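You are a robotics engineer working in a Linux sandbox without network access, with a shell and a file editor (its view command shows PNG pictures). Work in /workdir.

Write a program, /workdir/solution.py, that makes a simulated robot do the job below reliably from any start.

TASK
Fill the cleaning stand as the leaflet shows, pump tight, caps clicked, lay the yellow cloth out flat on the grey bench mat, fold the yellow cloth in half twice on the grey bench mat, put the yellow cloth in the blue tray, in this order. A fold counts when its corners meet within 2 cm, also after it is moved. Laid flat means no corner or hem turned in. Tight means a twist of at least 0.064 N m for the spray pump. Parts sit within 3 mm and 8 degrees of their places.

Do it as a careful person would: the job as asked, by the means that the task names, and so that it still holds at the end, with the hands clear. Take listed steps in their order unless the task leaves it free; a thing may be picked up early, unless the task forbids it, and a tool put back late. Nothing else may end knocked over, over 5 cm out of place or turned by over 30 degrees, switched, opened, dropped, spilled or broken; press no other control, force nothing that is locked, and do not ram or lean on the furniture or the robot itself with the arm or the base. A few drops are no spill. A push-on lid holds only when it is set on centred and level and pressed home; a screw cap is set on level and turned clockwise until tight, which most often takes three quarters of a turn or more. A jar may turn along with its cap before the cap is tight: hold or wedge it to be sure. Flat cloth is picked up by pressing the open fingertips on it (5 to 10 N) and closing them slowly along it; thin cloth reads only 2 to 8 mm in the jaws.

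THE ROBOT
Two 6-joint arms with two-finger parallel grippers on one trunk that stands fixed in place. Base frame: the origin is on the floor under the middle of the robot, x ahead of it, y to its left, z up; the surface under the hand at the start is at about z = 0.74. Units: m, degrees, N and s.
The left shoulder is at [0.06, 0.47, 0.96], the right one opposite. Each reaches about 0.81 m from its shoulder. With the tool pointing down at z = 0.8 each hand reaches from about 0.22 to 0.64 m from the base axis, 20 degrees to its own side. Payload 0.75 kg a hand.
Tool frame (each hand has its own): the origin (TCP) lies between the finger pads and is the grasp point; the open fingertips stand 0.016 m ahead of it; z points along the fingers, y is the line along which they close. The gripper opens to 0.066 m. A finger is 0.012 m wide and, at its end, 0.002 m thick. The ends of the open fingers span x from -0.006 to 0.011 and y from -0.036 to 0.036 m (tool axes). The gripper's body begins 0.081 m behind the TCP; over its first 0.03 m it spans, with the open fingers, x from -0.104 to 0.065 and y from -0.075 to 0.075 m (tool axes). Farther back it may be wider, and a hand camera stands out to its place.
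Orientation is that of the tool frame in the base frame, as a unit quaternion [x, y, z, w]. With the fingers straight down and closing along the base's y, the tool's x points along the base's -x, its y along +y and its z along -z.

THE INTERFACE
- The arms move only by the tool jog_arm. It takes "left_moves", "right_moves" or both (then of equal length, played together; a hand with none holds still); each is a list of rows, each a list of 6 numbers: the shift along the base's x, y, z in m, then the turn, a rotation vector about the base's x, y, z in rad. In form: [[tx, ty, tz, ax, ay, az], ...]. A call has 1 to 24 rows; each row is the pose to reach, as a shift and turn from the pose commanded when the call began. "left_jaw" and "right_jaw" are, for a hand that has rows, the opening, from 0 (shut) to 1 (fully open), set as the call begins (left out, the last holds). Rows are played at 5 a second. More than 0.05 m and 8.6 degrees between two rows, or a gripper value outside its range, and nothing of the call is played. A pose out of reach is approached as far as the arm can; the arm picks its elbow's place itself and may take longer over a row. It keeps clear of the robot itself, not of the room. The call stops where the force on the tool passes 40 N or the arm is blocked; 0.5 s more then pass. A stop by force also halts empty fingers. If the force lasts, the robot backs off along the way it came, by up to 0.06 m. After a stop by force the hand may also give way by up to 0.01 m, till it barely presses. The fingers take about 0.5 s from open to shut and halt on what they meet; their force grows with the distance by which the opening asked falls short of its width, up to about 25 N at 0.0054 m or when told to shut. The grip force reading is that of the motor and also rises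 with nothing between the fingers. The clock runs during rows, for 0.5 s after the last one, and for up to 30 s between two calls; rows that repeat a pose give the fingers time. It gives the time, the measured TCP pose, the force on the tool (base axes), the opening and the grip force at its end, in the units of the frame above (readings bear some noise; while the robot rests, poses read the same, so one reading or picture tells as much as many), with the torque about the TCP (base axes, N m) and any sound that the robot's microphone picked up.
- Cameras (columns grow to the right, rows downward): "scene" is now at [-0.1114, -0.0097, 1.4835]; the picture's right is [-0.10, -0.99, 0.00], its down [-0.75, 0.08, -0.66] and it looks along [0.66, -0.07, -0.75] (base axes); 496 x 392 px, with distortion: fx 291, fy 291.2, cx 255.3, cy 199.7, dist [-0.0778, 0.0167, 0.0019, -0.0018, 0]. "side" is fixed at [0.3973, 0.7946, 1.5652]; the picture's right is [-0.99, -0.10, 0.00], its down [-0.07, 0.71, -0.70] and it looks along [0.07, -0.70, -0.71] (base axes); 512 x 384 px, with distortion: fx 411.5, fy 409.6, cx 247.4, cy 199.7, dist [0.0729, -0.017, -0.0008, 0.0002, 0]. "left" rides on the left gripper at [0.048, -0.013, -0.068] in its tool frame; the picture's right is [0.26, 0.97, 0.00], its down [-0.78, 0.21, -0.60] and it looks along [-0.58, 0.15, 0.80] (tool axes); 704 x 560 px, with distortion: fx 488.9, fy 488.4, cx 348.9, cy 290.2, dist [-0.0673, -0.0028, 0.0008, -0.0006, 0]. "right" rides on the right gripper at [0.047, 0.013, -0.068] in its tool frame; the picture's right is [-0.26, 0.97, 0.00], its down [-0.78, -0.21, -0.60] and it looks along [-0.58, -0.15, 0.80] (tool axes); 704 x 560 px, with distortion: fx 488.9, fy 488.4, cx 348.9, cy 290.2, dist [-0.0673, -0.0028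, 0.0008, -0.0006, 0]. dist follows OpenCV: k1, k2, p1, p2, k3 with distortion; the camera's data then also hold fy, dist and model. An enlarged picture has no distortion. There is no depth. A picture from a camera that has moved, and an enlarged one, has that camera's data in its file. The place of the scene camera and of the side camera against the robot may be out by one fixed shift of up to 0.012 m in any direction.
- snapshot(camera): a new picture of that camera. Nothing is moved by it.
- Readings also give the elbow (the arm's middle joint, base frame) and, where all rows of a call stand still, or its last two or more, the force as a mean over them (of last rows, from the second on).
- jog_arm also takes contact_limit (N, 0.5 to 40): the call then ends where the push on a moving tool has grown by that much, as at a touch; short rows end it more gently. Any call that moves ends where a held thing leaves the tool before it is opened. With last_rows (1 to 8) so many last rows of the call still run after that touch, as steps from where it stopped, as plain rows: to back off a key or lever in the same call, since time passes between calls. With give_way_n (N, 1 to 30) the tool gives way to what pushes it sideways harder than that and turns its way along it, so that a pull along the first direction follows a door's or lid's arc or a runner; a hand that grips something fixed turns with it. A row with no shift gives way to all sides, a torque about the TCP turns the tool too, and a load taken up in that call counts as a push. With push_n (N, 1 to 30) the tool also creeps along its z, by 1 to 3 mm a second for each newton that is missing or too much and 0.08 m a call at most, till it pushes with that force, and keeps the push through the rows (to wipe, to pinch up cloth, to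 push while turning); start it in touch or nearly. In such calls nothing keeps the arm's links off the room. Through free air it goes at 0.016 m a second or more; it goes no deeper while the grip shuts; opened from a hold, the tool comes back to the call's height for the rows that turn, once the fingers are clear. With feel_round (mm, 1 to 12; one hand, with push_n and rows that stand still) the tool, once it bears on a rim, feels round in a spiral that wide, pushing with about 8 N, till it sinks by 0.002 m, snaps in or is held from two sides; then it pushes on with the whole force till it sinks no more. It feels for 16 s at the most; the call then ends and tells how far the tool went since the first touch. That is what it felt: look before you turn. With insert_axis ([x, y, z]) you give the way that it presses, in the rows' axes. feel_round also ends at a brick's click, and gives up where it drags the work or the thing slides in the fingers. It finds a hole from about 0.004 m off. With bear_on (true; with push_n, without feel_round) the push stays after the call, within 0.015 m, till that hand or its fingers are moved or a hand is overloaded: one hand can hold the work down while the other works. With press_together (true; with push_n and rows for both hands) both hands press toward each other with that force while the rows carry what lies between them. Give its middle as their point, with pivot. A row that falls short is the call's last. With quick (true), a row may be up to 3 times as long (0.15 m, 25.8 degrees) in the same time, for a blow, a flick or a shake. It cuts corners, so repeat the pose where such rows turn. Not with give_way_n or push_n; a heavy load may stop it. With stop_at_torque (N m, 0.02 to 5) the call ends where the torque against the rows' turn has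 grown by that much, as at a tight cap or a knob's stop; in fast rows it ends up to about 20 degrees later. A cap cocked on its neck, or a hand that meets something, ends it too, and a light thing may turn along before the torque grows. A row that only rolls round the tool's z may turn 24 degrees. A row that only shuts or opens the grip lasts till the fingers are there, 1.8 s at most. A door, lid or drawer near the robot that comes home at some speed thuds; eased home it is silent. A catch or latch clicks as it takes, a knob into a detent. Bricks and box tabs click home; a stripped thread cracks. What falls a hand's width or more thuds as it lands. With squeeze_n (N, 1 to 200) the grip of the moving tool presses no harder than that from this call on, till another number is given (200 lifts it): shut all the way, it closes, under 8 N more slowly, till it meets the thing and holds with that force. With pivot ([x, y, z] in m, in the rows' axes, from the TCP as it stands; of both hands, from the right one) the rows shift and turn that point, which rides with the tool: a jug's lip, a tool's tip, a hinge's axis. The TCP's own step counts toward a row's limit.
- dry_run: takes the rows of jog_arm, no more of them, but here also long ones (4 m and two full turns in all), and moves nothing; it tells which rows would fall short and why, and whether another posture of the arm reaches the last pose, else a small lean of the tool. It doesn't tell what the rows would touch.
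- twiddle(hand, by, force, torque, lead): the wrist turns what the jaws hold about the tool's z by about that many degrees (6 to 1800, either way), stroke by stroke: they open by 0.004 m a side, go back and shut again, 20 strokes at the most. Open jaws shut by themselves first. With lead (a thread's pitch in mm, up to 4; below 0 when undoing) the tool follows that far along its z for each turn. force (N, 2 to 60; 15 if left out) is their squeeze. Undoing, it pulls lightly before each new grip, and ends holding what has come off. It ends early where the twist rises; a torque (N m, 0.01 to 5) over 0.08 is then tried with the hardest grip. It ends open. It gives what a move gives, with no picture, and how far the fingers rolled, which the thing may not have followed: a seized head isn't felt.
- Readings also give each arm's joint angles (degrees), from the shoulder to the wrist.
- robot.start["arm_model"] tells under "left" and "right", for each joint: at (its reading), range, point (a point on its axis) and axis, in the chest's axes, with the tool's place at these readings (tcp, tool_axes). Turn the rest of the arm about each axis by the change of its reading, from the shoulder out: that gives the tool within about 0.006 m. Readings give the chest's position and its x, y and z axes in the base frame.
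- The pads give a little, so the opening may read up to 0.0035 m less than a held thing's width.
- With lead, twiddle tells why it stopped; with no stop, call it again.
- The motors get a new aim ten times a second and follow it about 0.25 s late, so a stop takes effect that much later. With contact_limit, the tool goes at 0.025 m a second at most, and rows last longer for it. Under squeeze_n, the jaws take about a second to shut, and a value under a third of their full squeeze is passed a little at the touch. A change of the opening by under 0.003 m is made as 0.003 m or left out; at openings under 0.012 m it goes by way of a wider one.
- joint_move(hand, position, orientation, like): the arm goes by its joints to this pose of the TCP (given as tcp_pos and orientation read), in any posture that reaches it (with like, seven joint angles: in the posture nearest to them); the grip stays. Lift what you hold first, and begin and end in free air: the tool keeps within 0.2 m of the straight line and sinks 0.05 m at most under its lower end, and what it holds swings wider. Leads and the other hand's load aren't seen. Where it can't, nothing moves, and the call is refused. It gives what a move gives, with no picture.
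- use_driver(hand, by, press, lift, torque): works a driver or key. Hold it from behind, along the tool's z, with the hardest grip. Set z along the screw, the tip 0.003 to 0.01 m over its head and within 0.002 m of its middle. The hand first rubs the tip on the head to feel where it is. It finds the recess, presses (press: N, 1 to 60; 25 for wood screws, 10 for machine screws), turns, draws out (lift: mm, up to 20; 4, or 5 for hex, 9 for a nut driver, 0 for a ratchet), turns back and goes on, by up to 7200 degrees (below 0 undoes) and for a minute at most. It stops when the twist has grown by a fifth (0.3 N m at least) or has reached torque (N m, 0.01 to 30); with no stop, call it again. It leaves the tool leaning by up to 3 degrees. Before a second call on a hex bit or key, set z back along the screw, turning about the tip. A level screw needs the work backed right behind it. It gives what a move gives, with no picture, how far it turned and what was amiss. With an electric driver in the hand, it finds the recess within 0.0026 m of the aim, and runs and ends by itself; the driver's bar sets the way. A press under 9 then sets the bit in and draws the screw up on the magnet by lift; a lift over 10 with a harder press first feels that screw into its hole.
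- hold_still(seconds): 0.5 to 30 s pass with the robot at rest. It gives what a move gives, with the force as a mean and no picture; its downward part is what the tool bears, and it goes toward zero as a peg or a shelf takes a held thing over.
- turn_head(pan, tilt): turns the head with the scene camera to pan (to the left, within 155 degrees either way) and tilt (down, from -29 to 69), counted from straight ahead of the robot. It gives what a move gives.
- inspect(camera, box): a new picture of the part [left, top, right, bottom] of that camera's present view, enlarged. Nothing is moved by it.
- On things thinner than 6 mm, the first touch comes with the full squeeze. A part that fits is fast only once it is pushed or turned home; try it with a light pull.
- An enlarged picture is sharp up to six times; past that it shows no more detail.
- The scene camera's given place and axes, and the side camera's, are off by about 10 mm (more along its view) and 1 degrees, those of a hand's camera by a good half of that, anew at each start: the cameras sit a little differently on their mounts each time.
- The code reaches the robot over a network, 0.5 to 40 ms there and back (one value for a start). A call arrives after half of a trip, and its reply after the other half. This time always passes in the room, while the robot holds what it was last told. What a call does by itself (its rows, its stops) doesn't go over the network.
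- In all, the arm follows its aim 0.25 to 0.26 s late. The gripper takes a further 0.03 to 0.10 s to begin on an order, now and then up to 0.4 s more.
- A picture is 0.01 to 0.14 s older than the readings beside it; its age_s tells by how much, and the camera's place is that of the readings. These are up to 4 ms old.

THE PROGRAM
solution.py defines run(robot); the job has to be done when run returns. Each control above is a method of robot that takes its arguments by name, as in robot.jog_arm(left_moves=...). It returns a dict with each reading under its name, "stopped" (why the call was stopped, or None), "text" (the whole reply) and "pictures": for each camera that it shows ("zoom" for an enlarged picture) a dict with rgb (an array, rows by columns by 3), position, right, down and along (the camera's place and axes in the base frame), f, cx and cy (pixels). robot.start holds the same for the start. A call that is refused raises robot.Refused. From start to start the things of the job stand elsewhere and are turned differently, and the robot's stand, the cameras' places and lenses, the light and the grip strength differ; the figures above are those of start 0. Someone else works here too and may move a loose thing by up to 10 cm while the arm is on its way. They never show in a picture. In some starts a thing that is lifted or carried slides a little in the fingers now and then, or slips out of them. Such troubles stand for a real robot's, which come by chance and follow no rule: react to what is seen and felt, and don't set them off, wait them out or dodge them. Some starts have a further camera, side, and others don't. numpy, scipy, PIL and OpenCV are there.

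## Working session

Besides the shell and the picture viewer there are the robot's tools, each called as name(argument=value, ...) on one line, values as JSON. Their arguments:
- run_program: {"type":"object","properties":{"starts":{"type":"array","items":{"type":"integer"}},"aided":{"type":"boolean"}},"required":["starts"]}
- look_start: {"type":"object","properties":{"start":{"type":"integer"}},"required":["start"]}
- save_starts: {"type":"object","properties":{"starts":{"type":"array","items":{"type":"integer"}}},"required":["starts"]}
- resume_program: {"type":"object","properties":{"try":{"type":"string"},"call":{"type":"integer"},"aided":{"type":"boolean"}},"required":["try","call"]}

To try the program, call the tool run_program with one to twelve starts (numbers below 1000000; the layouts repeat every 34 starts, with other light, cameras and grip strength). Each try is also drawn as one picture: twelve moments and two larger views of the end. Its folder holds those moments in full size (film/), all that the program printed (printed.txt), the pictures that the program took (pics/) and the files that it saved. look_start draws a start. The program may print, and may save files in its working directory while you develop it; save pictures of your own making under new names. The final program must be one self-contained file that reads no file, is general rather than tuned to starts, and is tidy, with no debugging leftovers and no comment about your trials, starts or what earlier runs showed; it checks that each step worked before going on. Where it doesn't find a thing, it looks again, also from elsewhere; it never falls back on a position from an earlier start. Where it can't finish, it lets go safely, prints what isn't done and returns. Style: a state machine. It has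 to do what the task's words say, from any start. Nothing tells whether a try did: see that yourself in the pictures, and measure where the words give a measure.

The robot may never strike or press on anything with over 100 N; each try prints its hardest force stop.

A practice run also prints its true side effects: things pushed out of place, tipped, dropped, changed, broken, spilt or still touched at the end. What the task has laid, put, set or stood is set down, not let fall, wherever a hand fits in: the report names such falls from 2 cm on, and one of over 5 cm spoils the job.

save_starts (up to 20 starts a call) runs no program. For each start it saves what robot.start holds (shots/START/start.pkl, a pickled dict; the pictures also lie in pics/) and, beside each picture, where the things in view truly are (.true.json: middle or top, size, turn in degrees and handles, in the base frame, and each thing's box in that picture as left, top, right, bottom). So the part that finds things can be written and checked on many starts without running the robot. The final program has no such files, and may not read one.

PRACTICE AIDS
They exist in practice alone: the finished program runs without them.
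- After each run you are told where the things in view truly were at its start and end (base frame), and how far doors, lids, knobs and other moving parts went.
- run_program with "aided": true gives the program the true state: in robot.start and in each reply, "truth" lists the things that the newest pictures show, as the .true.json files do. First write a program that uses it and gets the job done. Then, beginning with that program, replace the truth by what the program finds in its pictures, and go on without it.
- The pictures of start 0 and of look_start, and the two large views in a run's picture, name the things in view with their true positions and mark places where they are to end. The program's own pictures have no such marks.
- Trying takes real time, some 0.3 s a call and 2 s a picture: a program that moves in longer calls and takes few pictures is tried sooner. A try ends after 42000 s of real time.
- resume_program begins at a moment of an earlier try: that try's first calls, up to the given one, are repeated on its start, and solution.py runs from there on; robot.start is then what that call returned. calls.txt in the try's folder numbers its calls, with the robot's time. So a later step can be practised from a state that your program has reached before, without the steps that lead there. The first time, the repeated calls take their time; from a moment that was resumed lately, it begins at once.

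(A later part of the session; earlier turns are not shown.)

```bash
cd /workdir/dev; python3 - <<'E'
from ed import *
sub('p85','''            if turning not in pinches_for:
                pinches_for[turning] = self.near_pinches(quad, 1, {hand: (end, turning) for hand, end in zip(HANDS, ends)})
            pinches = pinches_for[turning]
            with suppress(Trouble):
''','''            with suppress(Trouble):
                pinches = pinches_for[turning] = pinches_for.get(turning) or self.near_pinches(
                    quad, 1, {hand: (end, turning) for hand, end in zip(HANDS, ends)})
''')
E
cat mock3.py; cat > e19.py <<'E'
exec(open('/workdir/dev/e_res.py').read())
import json
def exp(robot):
    num=int(os.getcwd().split('/')[-1][:3]); run,n,folds,cap=json.load(open('/workdir/dev/resumes.json'))[str(num)]
    J=resumed(robot,run,n); J.folds_made=folds; t0=TAP.t; J.resume=J.survey=J.judge_cloth
    J.fastened={n for a,n in STEPS}; finish=J.finish
    def last():
        if J.cloth_done==4 and not J.tries['unfold',None]: J.may_try('unfold'); return J.unfold
        return finish()
    J.finish=last
    may=J.may_try; J.may_try=lambda a,n=None: may(a,n) and TAP.t-t0<cap
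    J.run()
E
echo '{"35":["028_start98",374,1,175]}' > resumes.json
```

```text
"""mock run with the probes of e9"""
import os,sys
os.makedirs('/tmp/x_start3',exist_ok=True)
from mock import *
os.chdir('/tmp/x_start3')
G=sol.__dict__; G.update(pickle=pickle,sys=sys); exec(open('/workdir/dev/'+sys.argv[1]).read(),G)
M=Mock(); G['TAP']=M; J=G["JOB"]=G.get("Trial",Job)(M); b,tr=layout(3); real=G['probe']
for n in MOUNTS: b.things[n].pose=seat_of(n,b.things[MOUNTS[n][0]])
J.bench.things,J.bench.mat=b.things,b.mat; J.folder=G.get('XFolder',Folder)(J.bench); F=J.folder; pl=F.work_place()+UP*0.004; X,Y=AHEAD,LEFT
sol.note=lambda *a:0; sol.TWO_LAYERS=0
def rect(x0,x1,y0,y1): M.poly=np.array([pl+X*x0+Y*y1,pl+X*x0+Y*y0,pl+X*x1+Y*y0,pl+X*x1+Y*y1])
def probe(tag,*a):
    if tag=='taken' and J.folds_made==1: M.poly=F.strip_places()[0]+UP*0.006
    if tag=='folded' and J.folds_made==2 and getattr(F,'final',1): q=M.poly; M.poly=np.array([(q[0]+q[3])/2,(q[1]+q[2])/2,q[2],q[3]])-X*0.06
    if tag=='laid': rect(0,.297,-.148,.148)
    if tag=='stack down': M.poly=M.poly-M.poly.mean(0)+tr+UP*0.02
    M.truth['yellow cloth']=dict(own_corners=M.poly,lies_open=1,top_z=.75); real(tag,*a)
sol.probe=probe; rect(0.05,0.2,-.14,.14)
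st=J.judge_cloth; k=0
while st and k<22: print(st.__name__,'%.0f'%M.t,M.n,end='; '); st=st(); k+=1
```

```bash
cd /workdir/dev; python3 mock3.py e9.py 2>&1 | tail -8 | cut -c1-900
```

```text
judge_cloth 0 1; spread 0 3; judge_cloth 42 37; fold 45 40; judge_cloth 80 72; check_corners 84 75; unfold 92 80; judge_cloth 121 101; check_corners 125 104; unfold 133 109; judge_cloth 161 130; check_corners 165 133; unfold 173 138; judge_cloth 202 159; check_corners 206 162; unfold 214 167; judge_cloth 242 188; check_corners 247 191; unfold 254 196; judge_cloth 283 217; check_corners 287 220; unfold 295 225; 
```

```bash
cd /workdir/dev; sed -i 's/^sol.note=lambda \*a:0; /sol.note=lambda *a:0; sol.hem_gap=lambda *a:0.01; /' mock3.py; python3 mock3.py e9.py 2>&1 | tail -8 | cut -c1-900; python3 mk.py e19.py
```

```text
judge_cloth 0 1; spread 0 3; judge_cloth 42 37; fold 45 40; judge_cloth 80 72; check_corners 84 75; fold 92 80; judge_cloth 127 117; check_corners 131 120; stow 137 123; judge_cloth 166 149; check_corners 169 152; finish 172 154; 
```

resume_program(try="028_start98", call=374, aided=true)

```text
start 98: the program ran to its end; ended at 698 s after 130 calls; force stops 0; side effects: none; picture: runs/035_start98/film.png
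truly, at the start (base frame, m): spray bottle middle [0.54, 0.237, 0.781], turned -68.0 degrees; swab tube middle [0.487, 0.278, 0.778], turned 22.0 degrees; dust blower middle [0.413, 0.303, 0.799], turned -177.0 degrees; dust brush middle [0.353, 0.21, 0.799], turned -67.0 degrees; spray pump middle [0.417, -0.051, 0.753], turned 148.0 degrees; blue cap middle [0.378, 0.051, 0.751], turned 1.0 degrees; green cap middle [0.392, 0.368, 0.748], turned -109.0 degrees; yellow cloth middle [0.576, -0.165, 0.758], its own corners [[0.55, -0.077, 0.743], [0.61, -0.152, 0.743], [0.696, -0.254, 0.743], [0.448, -0.176, 0.743]], 34% lying open; grey bench mat top [0.645, -0.07, 0.74], turned -90.0 degrees; care tray top [0.495, -0.382, 0.744], turned -90.0 degrees; drilled block middle [0.365, 0.183, 0.772], turned -67.0 degrees; blue tray middle [0.495, -0.382, 0.751], turned -90.0 degrees
truly, at the end (base frame, m): spray bottle middle [0.599, 0.257, 0.786], turned -91.0 degrees; swab tube middle [0.599, 0.173, 0.783], turned 106.0 degrees; dust blower middle [0.599, 0.126, 0.804], turned -45.0 degrees; dust brush middle [0.6, 0.209, 0.8], turned 2.0 degrees; spray pump middle [0.599, 0.257, 0.803], turned 73.0 degrees; blue cap middle [0.599, 0.257, 0.841], turned 26.0 degrees; green cap middle [0.599, 0.173, 0.819], turned -152.0 degrees; yellow cloth middle [0.479, -0.107, 0.743], its own corners [[0.331, -0.25, 0.743], [0.339, 0.047, 0.743], [0.628, 0.034, 0.743], [0.623, -0.251, 0.743]], 98% lying open; grey bench mat top [0.645, -0.07, 0.74], turned -90.0 degrees; care tray top [0.495, -0.385, 0.744], turned -89.0 degrees; phone frame middle [0.395, 0.545, 0.756], turned -90.0 degrees; thumb nut middle [0.435, 0.707, 0.751], turned -90.0 degrees; press bar middle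 [0.363, 0.795, 0.756], turned -90.0 degrees; glass back middle [0.5, 0.545, 0.753], turned -90.0 degrees; large parts board middle [0.514, 0.545, 0.746], turned -90.0 degrees; blue tray middle [0.495, -0.385, 0.751], turned -89.0 degrees
```

```bash
cd /workdir/dev; grep -v "swept\|press \|stretch" ../runs/035_start98/notes.txt | cut -c1-230; python3 t_vf2.py 035
```

```text
[6 501s] STATE judge_cloth None
[8 501s]   TRUE judge open 0.52 top 0.761 [ 336 -161  755  626 -169  750  619 -174  743  323 -160  743] d01 12 23 30 02 13 [290  11 296  18 284 303]
[8 501s]   SHAPE [140.99 304.7  134.5  297.65] [327.68 334.58] fill 1.066 area 0.491 [np.float64(0.1), np.float64(0.3), np.float64(1.0), np.float64(0.6)]
[8 501s] STATE check_corners None
[12 508s]   hems 8.5 0.5 11.5
[12 508s]   gaps [0.  inf 9.5]
[12 508s] STATE unfold None
[20 517s]   < jog_arm stopped in row 1 (right hand): the held thing left the tool; the commanded pose is now the measured one | stopped in row 1 (right hand): the held thing left the tool; the commanded pose is now the measured on
[21 519s]   pinched [('right', array([-0.49, -1.79, -2.14]), 0.0043)]
[30 537s] STATE judge_cloth None
[33 542s]   TRUE judge open 0.46 top 0.786 [ 477 -164  748  379   64  758  471  -75  743  556 -238  750] d01 12 23 30 02 13 [248 167 184 108  89 350]
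[33 542s]   SHAPE [ 46.31 337.67 151.91 273.44] [360.96 268.77] fill 1.458 area 0.423 [np.float64(1.0), np.float64(0.7), np.float64(0.1), np.float64(0.0), np.float64(1.0)]
[33 542s] STATE spread None
[33 542s]   ACTION 0.5094061948816723 [(array([0.39, 0.06]), np.float64(0.7385723563055385)), (array([ 0.59, -0.09]), np.float64(1.0))] stuck False
[45 561s]   pinched [('left', array([-2.57, -2.92,  4.48]), 0.0063), ('right', array([0.08, 5.39, 4.63]), 0.005)]
[56 574s]   TRUE hang open 0.18 top 1.072 [ 414 -193 1029  488   73 1047  464  -36  794  514 -300  909] d01 12 23 30 02 13 [277 277 292 189 287 399]
[56 574s]   lay 1.0 True [np.float64(-0.03999999999999998), np.float64(0.27)]
[60 585s]   TRUE laid open 0.74 top 0.793 [ 510 -198  748  597   74  751  330  -42  743  455 -289  793] d01 12 23 30 02 13 [286 291 281 115 238 392]
[64 590s] STATE judge_cloth None
[67 595s]   TRUE judge open 0.77 top 0.793 [ 503 -197  748  601   70  757  331  -43  743  456 -289  793] d01 12 23 30 02 13 [285 293 280 113 231 389]
[67 595s]   SHAPE [308.73 139.57 313.37 302.42] [347.37 396.11] fill 1.080 area 0.788 [np.float64(0.9), np.float64(0.9), np.float64(0.4), np.float64(0.5)]
[67 595s] STATE spread None
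[68 595s]   ACTION 0.04548771896889691 [(array([0.62, 0.07]), np.float64(0.9293688609217208)), (array([ 0.62, -0.25]), np.float64(0.4921363161414053))] stuck False
[80 614s]   pinched [('left', array([-0.16, -4.79,  4.53]), 0.0035), ('right', array([1.17, 3.12, 3.55]), 0.007)]
[91 627s]   TRUE hang open 0.15 top 1.078 [ 462 -193 1000  482   64 1077  437  -20  826  455 -298  910] d01 12 23 30 02 13 [269 268 291 138 247 400]
[91 627s]   lay 1.0 False [np.float64(-0.03999999999999998), np.float64(0.27)]
[95 639s]   TRUE laid open 0.74 top 0.787 [ 520 -200  748  592   58  771  336  -44  744  452 -269  787] d01 12 23 30 02 13 [269 277 257 104 241 356]
[99 644s] STATE judge_cloth None
[102 650s]   TRUE judge open 0.78 top 0.787 [ 516 -197  748  604   71  750  336  -45  744  453 -269  787] d01 12 23 30 02 13 [282 292 256 103 236 374]
[102 650s]   SHAPE [252.88 192.66 311.49 296.31] [350.95 386.52] fill 1.051 area 0.785 [np.float64(1.0), np.float64(0.9), np.float64(0.0), np.float64(0.5)]
[102 650s] STATE spread None
[103 650s]   ACTION 0.05012410285932811 [(array([ 0.34, -0.05]), np.float64(0.8965210414811797)), (array([ 0.44, -0.28]), np.float64(0.0))] stuck False
[113 668s]   pinched [('left', array([ 2.23, -1.49,  1.98]), 0.004), ('right', array([3.01, 0.35, 1.66]), 0.0047)]
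[119 676s]   TRUE hang open 0.1 top 1.089 [ 503 -246  800  472   42  797  464   31 1075  469 -225 1089] d01 12 23 30 02 13 [290 278 256 292 392 396]
[119 676s]   lay 1.0 False [np.float64(-0.03999999999999998), np.float64(0.27)]
[123 688s]   TRUE laid open 0.88 top 0.781 [ 330 -250  743  339   47  744  580   26  767  586 -221  781] d01 12 23 30 02 13 [297 243 247 260 373 366]
[127 693s] STATE judge_cloth None
[130 698s]   TRUE judge open 0.98 top 0.755 [ 331 -250  743  339   47  743  628   34  743  623 -251  743] d01 12 23 30 02 13 [297 289 285 292 411 412]
[130 698s]   SHAPE [296.05 291.18 282.58 286.46] [409.21 408.27] fill 1.029 area 0.955 [np.float64(1.0), np.float64(1.0), np.float64(1.0), np.float64(0.6)]
[130 698s] STATE fold None
[130 698s] STATE last None
[130 698s] Not done: fold the cloth, fold the cloth again, put the cloth in the tray.
[130 698s] END wall 1304 cpu 7
98:10 2 gap inf true 8.6 O,B,pile [] true [0.  6.8] lat [ 0.  -5.2]
98:12 2 gap 9.5 true 13.0 O,B,pile [ 8.5  0.5 11.5] true [13.  0.] lat [0.  0.6]
inf nan
numpy/_core/_methods.py:190: RuntimeWarning: invalid value encountered in subtract
  x = asanyarray(arr - arrmean)
```

View /tmp/m.png

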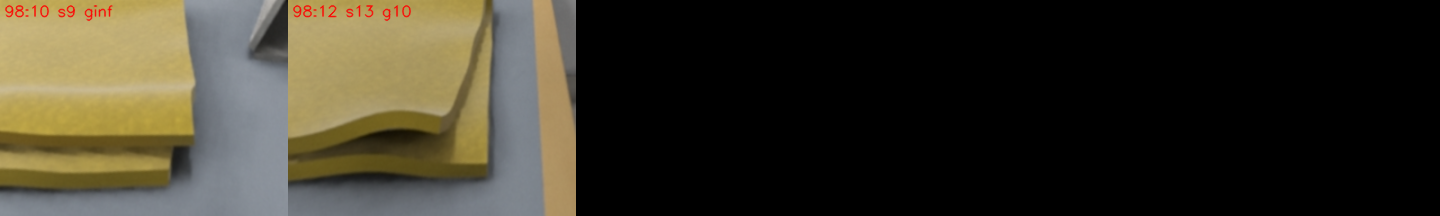

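```bash
cd /workdir/dev; cat > t_tmp.py <<'E'
from t_vf import *
ims=[];lab=[]
for s in samples(sys.argv[1:]):
    v,c=s['view'],s['corner']
    way=s['way'] if 'way' in s else rot_z(45*DEG)@unit(c-s['quad'].mean(0))
    step=0.0005; run,rise=np.arange(-0.052,0.025,step),np.arange(-0.012,0.06,step)
    px=v.project(at_height(c,TABLE)+run[:,None,None]*way+rise[:,None]*UP); cloth=v.pick(cloth_mask(v),px); light=sample(tones(v)[...,2],px)
    e=ndimage.uniform_filter1d((np.roll(light,-2,1)-np.roll(light,2,1))*np.roll(cloth,2,1),3,0)
    im=np.zeros((*e.shape,3),np.uint8); im[...]=np.clip(128+e*300,0,255)[...,None]; im[e>0.05]=(255,0,0); im[e>0.08]=(0,200,0); im[e>0.13]=(0,0,255)
    ims.append(cv2.resize(np.ascontiguousarray(im.transpose(1,0,2)[::-1]),None,fx=2,fy=2,interpolation=cv2.INTER_NEAREST)); lab.append(s['name'])
cv2.imwrite('/tmp/m.png',mont(ims,6,240,lab))
E
python3 t_tmp.py 028 031 032 033 034 035
```

```text
(no output)
```

View /tmp/m.png

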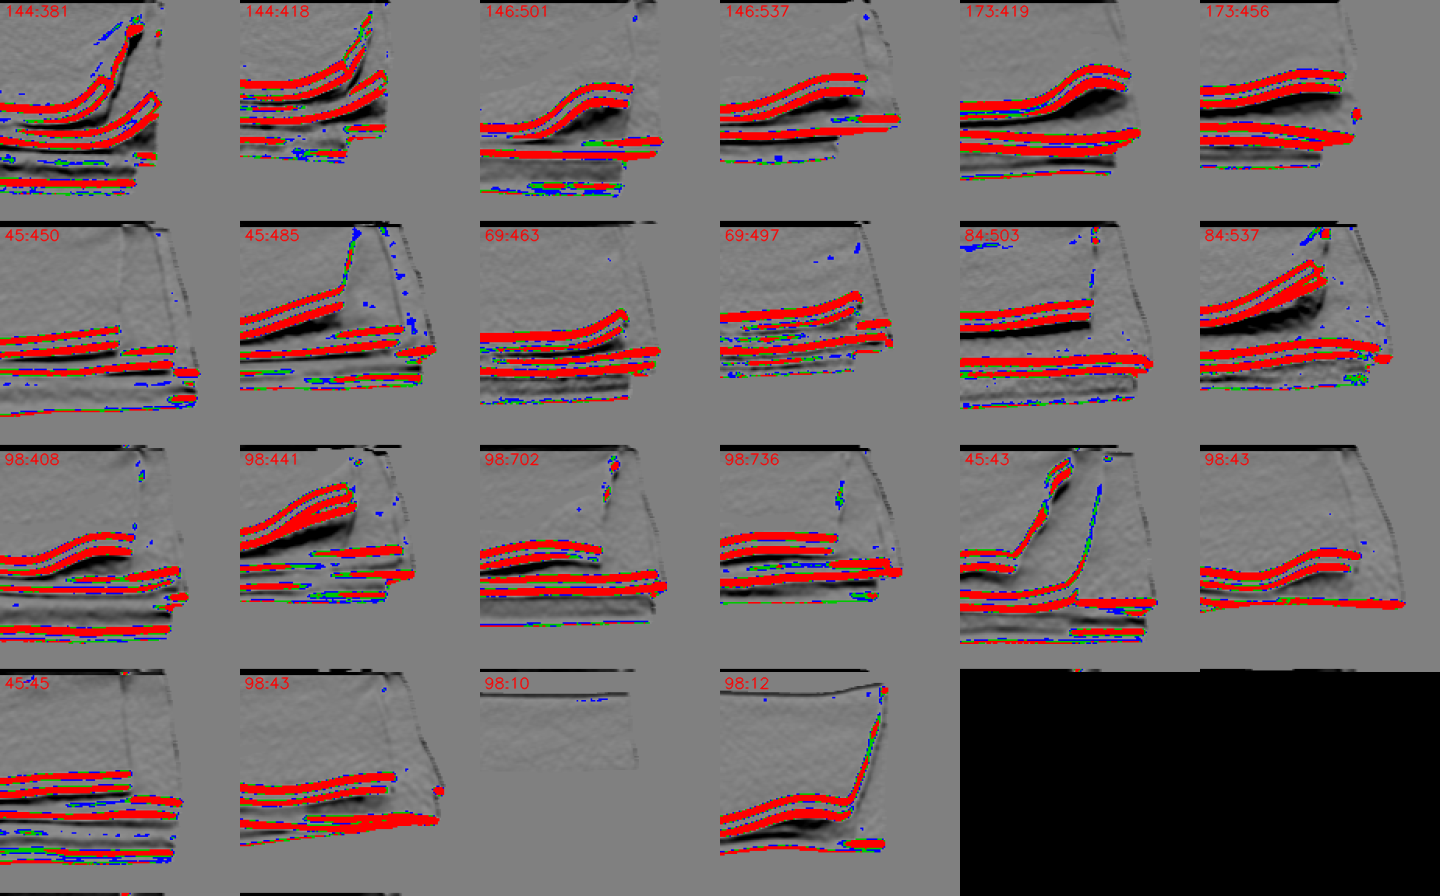

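```bash
cd /workdir/dev; python3 - <<'E'
from ed import *
cut('p80','def cloth_mask(view):','    if count < 2','''def yellow_pixels(view):
    redness, blueness, bright = np.moveaxis(tones(view), -1, 0)
    yellow = (blueness < -0.4) & (redness > -0.15) & (redness < 0.1 - 0.22 * blueness) & (bright > -1.8)
    return cv2.morphologyEx(yellow.astype(np.uint8), cv2.MORPH_OPEN, np.ones((3, 3)))


def cloth_mask(view):
    """The pixels of the largest yellow patch."""
    count, labels, stats, _ = cv2.connectedComponentsWithStats(yellow_pixels(view))
''')
sub('p80','''    cloth, light = view.pick(cloth_mask(view), pixels), sample(tones(view)[..., 2], pixels)
    edges = ndimage.uniform_filter1d((np.roll(light, -2, 1) - np.roll(light, 2, 1)) * np.roll(cloth, 2, 1), 3, 0)
''','''    cloth, light = view.pick(yellow_pixels(view), pixels) > 0, sample(tones(view)[..., 2], pixels)
    level, upright = (ndimage.uniform_filter1d(np.roll(light, -2, axis) - np.roll(light, 2, axis), 3, 1 - axis) for axis in (1, 0))
    edges = level * np.roll(cloth, 2, 1) * ((np.abs(upright) < 1.15 * level) | (run < -0.05)[:, None])
''')
E
python3 t_vf2.py 028 031 032 033 034 035
```

```text
144:381 4 gap 21.6 true 16.8 O,B,pile [20.5  8.5 28. ] true [15.9  7.3] lat [  0.   -4.7  -8.7 -10.3]
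144:418 4 gap 15.5 true 14.8 O,B,pile [14.5 14.5 25. ] true [13.1 13.3] lat [ 0.  -3.5 -6.5 -5. ]
146:501 4 gap 14.0 true 13.9 O,B,pile [ 9.  13.  22.5] true [10.4 12.9] lat [ 0.  -8.  -2.1 -6.2]
146:537 4 gap 20.8 true 21.1 O,B,pile [10.  19.5 17.5] true [11.  21.1] lat [ 0.  -8.7  1.2  0.6]
173:419 4 gap 8.5 true 13.2 O,B,pile [ 2.5  7.5 22.5] true [3.6 8.4] lat [ 0.  -6.1  3.  -9.7]
173:456 4 gap 13.5 true 15.8 O,B,pile [ 4.5 12.5 25.5] true [ 5.9 12.7] lat [ 0.  -9.4  4.7 -7.2]
45:450 4 gap 26.5 true 25.0 O,B,pile [25.5  0.5 22.5] true [24.9  0.6] lat [ 0.  -3.1 -1.1 -1. ]
45:485 4 gap 30.5 true 31.0 O,B,pile [29.5  4.5 22. ] true [31.   4.9] lat [ 0.  -3.1 -1.8 -1.3]
69:463 4 gap 12.5 true 11.4 O,B,pile [11.5  9.  21. ] true [11.2 10. ] lat [ 0.  -4.6  0.3 -1.9]
69:497 4 gap 13.6 true 14.1 O,B,pile [11.  12.5 18.5] true [12. 14.] lat [ 0. -2.  1.  2.]
84:503 4 gap 20.1 true 22.8 O,B,pile [19.   5.5 28. ] true [20.2  6. ] lat [  0.   -5.4   1.3 -13.2]
84:537 4 gap 25.5 true 27.3 O,B,pile [24.5  7.5 25. ] true [25.1  8. ] lat [  0.   -0.7   1.7 -11.5]
98:408 4 gap 17.5 true 17.5 O,B,pile [16.5  5.5 26.5] true [17.4  6.2] lat [ 0.  -5.9 -7.5 -7.5]
98:441 4 gap 22.5 true 23.5 O,B,pile [21.5  9.  23.5] true [23.3  9.8] lat [ 0.  -2.8 -3.4 -6. ]
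98:702 4 gap 21.5 true 22.0 O,B,pile [20.5  4.5 23. ] true [21.9  5.3] lat [ 0.  -5.8  1.8 -3.8]
98:736 4 gap 21.5 true 22.2 O,B,pile [20.5  8.  20. ] true [21.5  8.8] lat [ 0.  -2.1  3.5  3.6]
45:43 4 gap 44.6 true 44.0 O,B,pile [43.5  3.5 28.5] true [44.  3.] lat [ 0.  -3.   4.2 -3.7]
98:43 4 gap 21.9 true 25.6 O,B,pile [13.5  0.  11. ] true [14.7 11.9] lat [ 0.  13.4 -7.2 16.3]
45:45 4 gap 17.0 true 16.6 O,B,pile [16.   2.5 27. ] true [16.   2.4] lat [ 0.  -2.3 -3.5 -7.7]
98:43 4 gap 22.6 true 27.3 O,B,pile [15.5  1.5 11.5] true [18.9  3.6] lat [ 0.  12.  -5.3 14.3]
98:10 2 gap 8.0 true 8.6 O,B,pile [-0.5  7.  14. ] true [0.  6.8] lat [ 0.  -5.2]
98:12 2 gap 11.5 true 13.0 O,B,pile [10.5  0.5 11.5] true [13.  0.] lat [0.  0.6]
-0.5462263538462535 2.0700873587834834
```

```bash
cd /workdir/dev; sed -i 's/np.abs(upright) < 1.15 \* level/np.abs(upright) < 1.45 * level/' ../parts/p80_outline.py; python3 t_vf2.py 028 031 035 | cut -c1-32 | tr '\n' ';'; cat e9.py; cat > e20.py <<'E'
exec(open('/workdir/dev/e_common.py').read())
exec(open('/workdir/dev/e_probe.py').read())
def exp(robot):
    global JOB
    JOB=Job(robot)
    may=JOB.may_try; JOB.may_try=lambda a,n=None: may(a,n) and TAP.t<dict(unfold=760,fold=1050,stow=1100).get(a,950)
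    JOB.run()
E
python3 mk.py e20.py; cp -r ../parts ../parts_036
```

```text
144:381 4 gap 16.6 true 16.8 O,B;144:418 4 gap 15.5 true 14.8 O,B;146:501 4 gap 14.0 true 13.9 O,B;146:537 4 gap 20.8 true 21.1 O,B;173:419 4 gap 8.5 true 13.2 O,B,;173:456 4 gap 13.5 true 15.8 O,B;45:450 4 gap 26.5 true 25.0 O,B,;45:485 4 gap 30.5 true 31.0 O,B,;69:463 4 gap 12.5 true 11.4 O,B,;69:497 4 gap 13.6 true 14.1 O,B,;84:503 4 gap 20.1 true 22.8 O,B,;84:537 4 gap 26.0 true 27.3 O,B,;98:408 4 gap 17.5 true 17.5 O,B,;98:441 4 gap 22.5 true 23.5 O,B,;98:702 4 gap 21.5 true 22.0 O,B,;98:736 4 gap 21.5 true 22.2 O,B,;45:43 4 gap 42.6 true 44.0 O,B,p;98:10 2 gap 8.0 true 8.6 O,B,pil;98:12 2 gap 11.0 true 13.0 O,B,p;-0.5697371621472467 1.3893206194;exec(open('/workdir/dev/e_common.py').read())
exec(open('/workdir/dev/e_probe.py').read())
def exp(robot):
    global JOB
    JOB=Job(robot)
    may=JOB.may_try; JOB.may_try=lambda a,n=None: may(a,n) and (TAP.t<650 or a in('fold','stow') and TAP.t<800)
    JOB.run()
```

run_program(starts=[86,229,212,180,147,136,207,243,250], aided=true)

```text
start 86: the program ran to its end; ended at 956 s after 672 calls; force stops 0; side effects: care cloth is still touched; picture: runs/036_start86/film.png
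truly, at the start (base frame, m): spray bottle middle [0.438, 0.002, 0.781], turned 88.0 degrees; swab tube middle [0.234, 0.157, 0.778], turned 11.0 degrees; dust blower middle [0.388, 0.292, 0.799], turned 2.0 degrees; dust brush middle [0.32, 0.186, 0.799], turned -105.0 degrees; spray pump middle [0.468, 0.29, 0.753], turned 35.0 degrees; blue cap middle [0.4, 0.199, 0.751], turned -45.0 degrees; green cap middle [0.39, 0.11, 0.748], turned 27.0 degrees; yellow cloth middle [0.436, -0.207, 0.757], its own corners [[0.396, -0.115, 0.743], [0.465, -0.191, 0.743], [0.561, -0.287, 0.766], [0.305, -0.248, 0.743]], 37% lying open; grey bench mat top [0.545, -0.12, 0.74], turned -90.0 degrees; care tray top [0.395, -0.432, 0.744], turned -90.0 degrees; drilled block middle [0.312, 0.157, 0.772], turned -105.0 degrees; leaflet middle [0.671, 0.126, 0.873], turned -85.0 degrees; blue tray middle [0.395, -0.432, 0.751], turned -90.0 degrees; glass back middle [0.4, 0.495, 0.753], turned -90.0 degrees; large parts board middle [0.414, 0.495, 0.746], turned -90.0 degrees; phone frame middle [0.295, 0.495, 0.756], turned -90.0 degrees
truly, at the end (base frame, m): spray bottle middle [0.499, 0.207, 0.786], turned 85.0 degrees; swab tube middle [0.499, 0.123, 0.783], turned 95.0 degrees; dust blower middle [0.499, 0.078, 0.804], turned 122.0 degrees; dust brush middle [0.499, 0.159, 0.8], turned -129.0 degrees; spray pump middle [0.499, 0.207, 0.803], turned -10.0 degrees; blue cap middle [0.499, 0.207, 0.841], turned -34.0 degrees; green cap middle [0.499, 0.123, 0.819], turned 4.0 degrees; yellow cloth middle [0.323, -0.131, 0.791], its own corners [[0.375, -0.241, 0.749], [0.373, -0.241, 0.743], [0.242, -0.166, 0.888], [0.258, -0.165, 0.913]], 27% lying open; grey bench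 mat top [0.545, -0.12, 0.74], turned -90.0 degrees; care tray top [0.395, -0.432, 0.744], turned -90.0 degrees; drilled block middle [0.312, 0.158, 0.772], turned -105.0 degrees; blue tray middle [0.395, -0.432, 0.751], turned -90.0 degrees; leaflet middle [0.671, 0.126, 0.873], turned -85.0 degrees

start 229: the program ran to its end; ended at 971 s after 658 calls; force stops 0; side effects: none; picture: runs/036_start229/film.png
truly, at the start (base frame, m): spray bottle middle [0.342, -0.159, 0.781], turned -93.0 degrees; swab tube middle [0.397, 0.064, 0.778], turned -70.0 degrees; dust blower middle [0.541, 0.23, 0.799], turned 0.0 degrees; dust brush middle [0.319, 0.132, 0.799], turned -105.0 degrees; spray pump middle [0.452, -0.044, 0.753], turned 70.0 degrees; blue cap middle [0.345, 0.218, 0.751], turned -48.0 degrees; green cap middle [0.399, 0.187, 0.748], turned 96.0 degrees; yellow cloth middle [0.413, -0.23, 0.761], its own corners [[0.39, -0.146, 0.743], [0.443, -0.23, 0.743], [0.531, -0.309, 0.747], [0.296, -0.205, 0.746]], 25% lying open; grey bench mat top [0.595, -0.22, 0.74], turned -90.0 degrees; care tray top [0.445, -0.532, 0.744], turned -90.0 degrees; drilled block middle [0.311, 0.103, 0.772], turned -105.0 degrees; blue tray middle [0.445, -0.532, 0.751], turned -90.0 degrees; phone frame middle [0.345, 0.395, 0.756], turned -90.0 degrees; glass back middle [0.45, 0.395, 0.753], turned -90.0 degrees; large parts board middle [0.463, 0.395, 0.746], turned -90.0 degrees
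truly, at the end (base frame, m): spray bottle middle [0.549, 0.107, 0.786], turned -60.0 degrees; swab tube middle [0.549, 0.023, 0.783], turned -66.0 degrees; dust blower middle [0.549, -0.023, 0.804], turned -36.0 degrees; dust brush middle [0.549, 0.059, 0.8], turned -127.0 degrees; spray pump middle [0.549, 0.107, 0.803], turned -140.0 degrees; blue cap middle [0.549, 0.107, 0.841], turned -30.0 degrees; green cap middle [0.549, 0.023, 0.819], turned -102.0 degrees; yellow cloth middle [0.466, -0.201, 0.748], its own corners [[0.586, -0.314, 0.753], [0.319, -0.193, 0.763], [0.308, -0.173, 0.743], [0.582, -0.288, 0.744]], 47% lying open; grey bench mat top [0.595, -0.22, 0.74], turned -90.0 degrees; care tray top [0.445, -0.532, 0.744], turned -90.0 degrees; press bar middle [0.313, 0.645, 0.756], turned -90.0 degrees; thumb nut middle [0.385, 0.557, 0.751], turned -90.0 degrees; press parts board middle [0.353, 0.645, 0.746], turned -90.0 degrees; phone frame middle [0.345, 0.395, 0.756], turned -90.0 degrees; blue tray middle [0.445, -0.532, 0.751], turned -90.0 degrees; press pad middle [0.385, 0.707, 0.754], turned -90.0 degrees

start 212: the program ran to its end; ended at 830 s after 630 calls; force stops 0; side effects: none; picture: runs/036_start212/film.png
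truly, at the start (base frame, m): spray bottle middle [0.364, -0.03, 0.781], turned 83.0 degrees; swab tube middle [0.516, -0.089, 0.778], turned 148.0 degrees; dust blower middle [0.307, 0.033, 0.799], turned 104.0 degrees; dust brush middle [0.297, 0.297, 0.799], turned -105.0 degrees; spray pump middle [0.441, 0.132, 0.753], turned -107.0 degrees; blue cap middle [0.299, 0.101, 0.751], turned -134.0 degrees; green cap middle [0.368, 0.198, 0.748], turned -93.0 degrees; yellow cloth middle [0.477, -0.208, 0.758], its own corners [[0.453, -0.117, 0.743], [0.508, -0.197, 0.743], [0.59, -0.309, 0.753], [0.354, -0.204, 0.743]], 35% lying open; grey bench mat top [0.545, -0.12, 0.74], turned -90.0 degrees; care tray top [0.395, -0.432, 0.744], turned -90.0 degrees; drilled block middle [0.29, 0.268, 0.772], turned -105.0 degrees; blue tray middle [0.395, -0.432, 0.751], turned -90.0 degrees; leaflet middle [0.714, 0.057, 0.873], turned -101.0 degrees
truly, at the end (base frame, m): spray bottle middle [0.499, 0.207, 0.786], turned 98.0 degrees; swab tube middle [0.499, 0.123, 0.783], turned -116.0 degrees; dust blower middle [0.498, 0.076, 0.804], turned -100.0 degrees; dust brush middle [0.499, 0.159, 0.8], turned -140.0 degrees; spray pump middle [0.499, 0.207, 0.803], turned -130.0 degrees; blue cap middle [0.499, 0.207, 0.841], turned -120.0 degrees; green cap middle [0.499, 0.123, 0.819], turned -124.0 degrees; yellow cloth middle [0.392, -0.431, 0.756], its own corners [[0.461, -0.504, 0.751], [0.448, -0.503, 0.747], [0.452, -0.507, 0.775], [0.469, -0.501, 0.764]], 27% lying open; grey bench mat top [0.545, -0.12, 0.74], turned -90.0 degrees; care tray top [0.395, -0.432, 0.744], turned -90.0 degrees; phone frame middle [0.295, 0.495, 0.756], turned -90.0 degrees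; thumb nut middle [0.335, 0.657, 0.751], turned -90.0 degrees; press bar middle [0.263, 0.745, 0.756], turned -90.0 degrees; glass back middle [0.4, 0.495, 0.753], turned -90.0 degrees; blue tray middle [0.395, -0.432, 0.751], turned -90.0 degrees; large parts board middle [0.413, 0.495, 0.746], turned -90.0 degrees

start 180: the program ran to its end; ended at 1039 s after 751 calls; force stops 0; side effects: none; picture: runs/036_start180/film.png
truly, at the start (base frame, m): spray bottle middle [0.407, -0.15, 0.781], turned 90.0 degrees; swab tube middle [0.346, -0.009, 0.778], turned 175.0 degrees; dust blower middle [0.291, -0.055, 0.799], turned -78.0 degrees; dust brush middle [0.319, 0.206, 0.799], turned -103.0 degrees; spray pump middle [0.513, 0.239, 0.753], turned -179.0 degrees; blue cap middle [0.531, -0.099, 0.751], turned 111.0 degrees; green cap middle [0.401, 0.223, 0.748], turned 126.0 degrees; yellow cloth middle [0.481, -0.236, 0.761], its own corners [[0.46, -0.155, 0.743], [0.509, -0.239, 0.743], [0.593, -0.323, 0.751], [0.371, -0.202, 0.746]], 24% lying open; grey bench mat top [0.595, -0.17, 0.74], turned -90.0 degrees; care tray top [0.445, -0.482, 0.744], turned -90.0 degrees; drilled block middle [0.312, 0.177, 0.772], turned -103.0 degrees; blue tray middle [0.445, -0.482, 0.751], turned -90.0 degrees; leaflet middle [0.705, -0.081, 0.873], turned -90.0 degrees
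truly, at the end (base frame, m): spray bottle middle [0.549, 0.157, 0.786], turned 89.0 degrees; swab tube middle [0.549, 0.073, 0.783], turned -114.0 degrees; dust blower middle [0.549, 0.027, 0.804], turned 138.0 degrees; dust brush middle [0.549, 0.108, 0.8], turned -55.0 degrees; spray pump middle [0.549, 0.157, 0.803], turned 59.0 degrees; blue cap middle [0.549, 0.157, 0.841], turned 131.0 degrees; green cap middle [0.549, 0.073, 0.819], turned 80.0 degrees; yellow cloth middle [0.433, -0.481, 0.756], its own corners [[0.489, -0.555, 0.762], [0.486, -0.556, 0.767], [0.5, -0.557, 0.747], [0.518, -0.545, 0.755]], 28% lying open; grey bench mat top [0.595, -0.17, 0.74], turned -90.0 degrees; care tray top [0.445, -0.482, 0.744], turned -90.0 degrees; press bar middle [0.313, 0.695, 0.756], turned -90.0 degrees; thumb nut middle [0.385, 0.607, 0.751], turned -90.0 degrees; phone frame middle [0.345, 0.445, 0.756], turned -90.0 degrees; press parts board middle [0.353, 0.695, 0.746], turned -90.0 degrees; blue tray middle [0.445, -0.482, 0.751], turned -90.0 degrees; press pad middle [0.385, 0.757, 0.754], turned -90.0 degrees

start 147: the program ran to its end; ended at 988 s after 695 calls; force stops 0; side effects: none; picture: runs/036_start147/film.png
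truly, at the start (base frame, m): spray bottle middle [0.393, -0.144, 0.781], turned -6.0 degrees; swab tube middle [0.453, 0.052, 0.778], turned -118.0 degrees; dust blower middle [0.455, 0.144, 0.799], turned -20.0 degrees; dust brush middle [0.343, 0.137, 0.799], turned -98.0 degrees; spray pump middle [0.375, -0.013, 0.753], turned 119.0 degrees; blue cap middle [0.446, -0.001, 0.751], turned 121.0 degrees; green cap middle [0.457, 0.219, 0.748], turned 142.0 degrees; yellow cloth middle [0.513, -0.234, 0.761], its own corners [[0.501, -0.145, 0.743], [0.539, -0.239, 0.743], [0.611, -0.341, 0.743], [0.441, -0.183, 0.753]], 24% lying open; grey bench mat top [0.595, -0.17, 0.74], turned -90.0 degrees; care tray top [0.445, -0.482, 0.744], turned -90.0 degrees; drilled block middle [0.339, 0.107, 0.772], turned -98.0 degrees; leaflet middle [0.738, -0.014, 0.873], turned -80.0 degrees
truly, at the end (base frame, m): spray bottle middle [0.549, 0.157, 0.786], turned -36.0 degrees; swab tube middle [0.549, 0.073, 0.783], turned 123.0 degrees; dust blower middle [0.55, 0.026, 0.804], turned -45.0 degrees; dust brush middle [0.549, 0.109, 0.8], turned -51.0 degrees; spray pump middle [0.549, 0.157, 0.803], turned 71.0 degrees; blue cap middle [0.549, 0.157, 0.841], turned -119.0 degrees; green cap middle [0.549, 0.073, 0.819], turned 93.0 degrees; yellow cloth middle [0.442, -0.482, 0.761], its own corners [[0.502, -0.571, 0.754], [0.493, -0.519, 0.747], [0.462, -0.529, 0.747], [0.482, -0.571, 0.761]], 28% lying open; grey bench mat top [0.595, -0.17, 0.74], turned -90.0 degrees; care tray top [0.445, -0.482, 0.744], turned -90.0 degrees; press bar middle [0.313, 0.695, 0.756], turned -90.0 degrees; thumb nut middle [0.385, 0.607, 0.751], turned -90.0 degrees; phone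 frame middle [0.345, 0.445, 0.756], turned -90.0 degrees; press parts board middle [0.353, 0.695, 0.746], turned -90.0 degrees; blue tray middle [0.445, -0.482, 0.751], turned -90.0 degrees; press pad middle [0.385, 0.757, 0.754], turned -90.0 degrees

start 136: the program ran to its end; ended at 983 s after 704 calls; force stops 0; side effects: none; picture: runs/036_start136/film.png
truly, at the start (base frame, m): spray bottle middle [0.444, 0.331, 0.781], turned 1.0 degrees; swab tube middle [0.392, 0.038, 0.778], turned 0.0 degrees; dust blower middle [0.558, 0.402, 0.799], turned -60.0 degrees; dust brush middle [0.359, 0.371, 0.799], turned -86.0 degrees; spray pump middle [0.477, 0.188, 0.753], turned -121.0 degrees; blue cap middle [0.47, 0.114, 0.751], turned -141.0 degrees; green cap middle [0.431, 0.275, 0.748], turned 163.0 degrees; yellow cloth middle [0.461, -0.034, 0.759], its own corners [[0.427, 0.045, 0.743], [0.494, -0.033, 0.743], [0.574, -0.146, 0.743], [0.344, -0.047, 0.743]], 35% lying open; grey bench mat top [0.645, -0.02, 0.74], turned -90.0 degrees; care tray top [0.495, -0.332, 0.744], turned -90.0 degrees; drilled block middle [0.362, 0.341, 0.772], turned -86.0 degrees
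truly, at the end (base frame, m): spray bottle middle [0.599, 0.307, 0.786], turned -30.0 degrees; swab tube middle [0.599, 0.223, 0.783], turned 101.0 degrees; dust blower middle [0.599, 0.177, 0.804], turned -13.0 degrees; dust brush middle [0.599, 0.259, 0.8], turned -146.0 degrees; spray pump middle [0.599, 0.307, 0.803], turned -167.0 degrees; blue cap middle [0.599, 0.307, 0.841], turned -117.0 degrees; green cap middle [0.599, 0.223, 0.819], turned 150.0 degrees; yellow cloth middle [0.45, -0.076, 0.746], its own corners [[0.299, -0.137, 0.747], [0.305, -0.143, 0.753], [0.601, -0.148, 0.751], [0.592, -0.153, 0.746]], 52% lying open; grey bench mat top [0.645, -0.02, 0.74], turned -90.0 degrees; care tray top [0.495, -0.332, 0.744], turned -90.0 degrees; phone frame middle [0.395, 0.595, 0.756], turned -90.0 degrees; drilled block middle [0.362, 0.342, 0.772], turned -86.0 degrees; glass back middle [0.5, 0.595, 0.753], turned -90.0 degrees; thumb nut middle [0.435, 0.757, 0.751], turned -90.0 degrees; large parts board middle [0.514, 0.595, 0.746], turned -90.0 degrees; press bar middle [0.363, 0.845, 0.756], turned -90.0 degrees

start 207: the program ran to its end; ended at 962 s after 644 calls; force stops 0; side effects: none; picture: runs/036_start207/film.png
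truly, at the start (base frame, m): spray bottle middle [0.382, -0.014, 0.781], turned -131.0 degrees; swab tube middle [0.39, 0.378, 0.778], turned -170.0 degrees; dust blower middle [0.52, 0.348, 0.799], turned -173.0 degrees; dust brush middle [0.319, 0.265, 0.799], turned -104.0 degrees; spray pump middle [0.479, 0.242, 0.753], turned -81.0 degrees; blue cap middle [0.397, 0.231, 0.751], turned 74.0 degrees; green cap middle [0.325, 0.05, 0.748], turned -130.0 degrees; yellow cloth middle [0.517, -0.12, 0.759], its own corners [[0.489, -0.031, 0.743], [0.553, -0.105, 0.743], [0.608, -0.157, 0.767], [0.397, -0.114, 0.743]], 32% lying open; grey bench mat top [0.595, -0.07, 0.74], turned -90.0 degrees; care tray top [0.445, -0.382, 0.744], turned -90.0 degrees; drilled block middle [0.312, 0.236, 0.772], turned -104.0 degrees; blue tray middle [0.445, -0.382, 0.751], turned -90.0 degrees
truly, at the end (base frame, m): spray bottle middle [0.549, 0.257, 0.786], turned -153.0 degrees; swab tube middle [0.549, 0.173, 0.783], turned 107.0 degrees; dust blower middle [0.549, 0.126, 0.804], turned -53.0 degrees; dust brush middle [0.549, 0.209, 0.8], turned -128.0 degrees; spray pump middle [0.549, 0.257, 0.803], turned -179.0 degrees; blue cap middle [0.549, 0.257, 0.841], turned 46.0 degrees; green cap middle [0.549, 0.173, 0.819], turned -142.0 degrees; yellow cloth middle [0.517, -0.12, 0.759], its own corners [[0.489, -0.031, 0.743], [0.553, -0.105, 0.743], [0.608, -0.157, 0.767], [0.397, -0.114, 0.743]], 32% lying open; grey bench mat top [0.595, -0.07, 0.74], turned -90.0 degrees; care tray top [0.445, -0.382, 0.744], turned -90.0 degrees; phone frame middle [0.345, 0.545, 0.756], turned -90.0 degrees; thumb nut middle [0.385, 0.707, 0.751], turned -90.0 degrees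; glass back middle [0.45, 0.545, 0.753], turned -90.0 degrees; large parts board middle [0.464, 0.545, 0.746], turned -90.0 degrees; press bar middle [0.313, 0.795, 0.756], turned -90.0 degrees; blue tray middle [0.445, -0.382, 0.751], turned -90.0 degrees

start 243: the program ran to its end; ended at 881 s after 675 calls; force stops 0; side effects: none; picture: runs/036_start243/film.png
truly, at the start (base frame, m): spray bottle middle [0.492, 0.138, 0.781], turned -24.0 degrees; swab tube middle [0.49, 0.33, 0.778], turned -118.0 degrees; dust blower middle [0.366, 0.1, 0.799], turned 122.0 degrees; dust brush middle [0.375, 0.348, 0.799], turned -60.0 degrees; spray pump middle [0.369, 0.214, 0.753], turned -164.0 degrees; blue cap middle [0.436, 0.428, 0.751], turned -172.0 degrees; green cap middle [0.289, -0.018, 0.748], turned 124.0 degrees; yellow cloth middle [0.54, -0.092, 0.759], its own corners [[0.506, 0.003, 0.743], [0.564, -0.082, 0.743], [0.663, -0.16, 0.743], [0.508, -0.087, 0.76]], 31% lying open; grey bench mat top [0.595, -0.02, 0.74], turned -90.0 degrees; care tray top [0.445, -0.332, 0.744], turned -90.0 degrees; drilled block middle [0.39, 0.322, 0.772], turned -60.0 degrees; leaflet middle [0.688, 0.2, 0.873], turned -101.0 degrees; blue tray middle [0.445, -0.332, 0.751], turned -90.0 degrees
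truly, at the end (base frame, m): spray bottle middle [0.549, 0.307, 0.786], turned -122.0 degrees; swab tube middle [0.549, 0.223, 0.783], turned 165.0 degrees; dust blower middle [0.549, 0.178, 0.804], turned 73.0 degrees; dust brush middle [0.549, 0.259, 0.8], turned -108.0 degrees; spray pump middle [0.549, 0.307, 0.803], turned 3.0 degrees; blue cap middle [0.549, 0.307, 0.841], turned -178.0 degrees; green cap middle [0.549, 0.223, 0.819], turned 116.0 degrees; yellow cloth middle [0.441, -0.334, 0.757], its own corners [[0.5, -0.406, 0.749], [0.501, -0.411, 0.774], [0.518, -0.408, 0.759], [0.511, -0.391, 0.753]], 27% lying open; grey bench mat top [0.595, -0.02, 0.74], turned -90.0 degrees; care tray top [0.445, -0.332, 0.744], turned -90.0 degrees; phone frame middle [0.345, 0.595, 0.756], turned -90.0 degrees; glass back middle [0.45, 0.595, 0.753], turned -90.0 degrees; large parts board middle [0.464, 0.595, 0.746], turned -90.0 degrees; thumb nut middle [0.385, 0.757, 0.751], turned -90.0 degrees; blue tray middle [0.445, -0.332, 0.751], turned -90.0 degrees; press bar middle [0.313, 0.845, 0.756], turned -90.0 degrees

start 250: the program ran to its end; ended at 821 s after 619 calls; force stops 0; side effects: none; picture: runs/036_start250/film.png
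truly, at the start (base frame, m): spray bottle middle [0.432, 0.164, 0.781], turned -13.0 degrees; swab tube middle [0.383, 0.247, 0.778], turned 16.0 degrees; dust blower middle [0.494, 0.398, 0.799], turned 65.0 degrees; dust brush middle [0.334, 0.392, 0.799], turned -93.0 degrees; spray pump middle [0.323, 0.472, 0.753], turned -172.0 degrees; blue cap middle [0.367, 0.027, 0.751], turned -52.0 degrees; green cap middle [0.313, 0.225, 0.748], turned 77.0 degrees; yellow cloth middle [0.511, -0.025, 0.757], its own corners [[0.452, 0.056, 0.743], [0.543, -0.018, 0.743], [0.647, -0.096, 0.743], [0.405, -0.099, 0.743]], 36% lying open; grey bench mat top [0.595, 0.03, 0.74], turned -90.0 degrees; care tray top [0.445, -0.282, 0.744], turned -90.0 degrees; drilled block middle [0.332, 0.362, 0.772], turned -93.0 degrees; blue tray middle [0.445, -0.282, 0.751], turned -90.0 degrees; leaflet middle [0.717, 0.182, 0.873], turned -80.0 degrees
truly, at the end (base frame, m): spray bottle middle [0.549, 0.357, 0.786], turned 26.0 degrees; swab tube middle [0.549, 0.273, 0.783], turned -45.0 degrees; dust blower middle [0.549, 0.227, 0.804], turned -12.0 degrees; dust brush middle [0.549, 0.309, 0.8], turned -152.0 degrees; spray pump middle [0.549, 0.357, 0.803], turned -119.0 degrees; blue cap middle [0.549, 0.357, 0.841], turned 4.0 degrees; green cap middle [0.549, 0.273, 0.819], turned 40.0 degrees; yellow cloth middle [0.439, -0.28, 0.756], its own corners [[0.495, -0.357, 0.774], [0.498, -0.353, 0.747], [0.505, -0.354, 0.753], [0.51, -0.353, 0.764]], 27% lying open; grey bench mat top [0.595, 0.03, 0.74], turned -90.0 degrees; care tray top [0.445, -0.282, 0.744], turned -90.0 degrees; phone frame middle [0.345, 0.645, 0.756], turned -90.0 degrees; drilled block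 middle [0.332, 0.362, 0.772], turned -93.0 degrees; glass back middle [0.45, 0.645, 0.753], turned -90.0 degrees; large parts board middle [0.463, 0.645, 0.746], turned -90.0 degrees; thumb nut middle [0.385, 0.807, 0.751], turned -90.0 degrees; blue tray middle [0.445, -0.282, 0.751], turned -90.0 degrees
```

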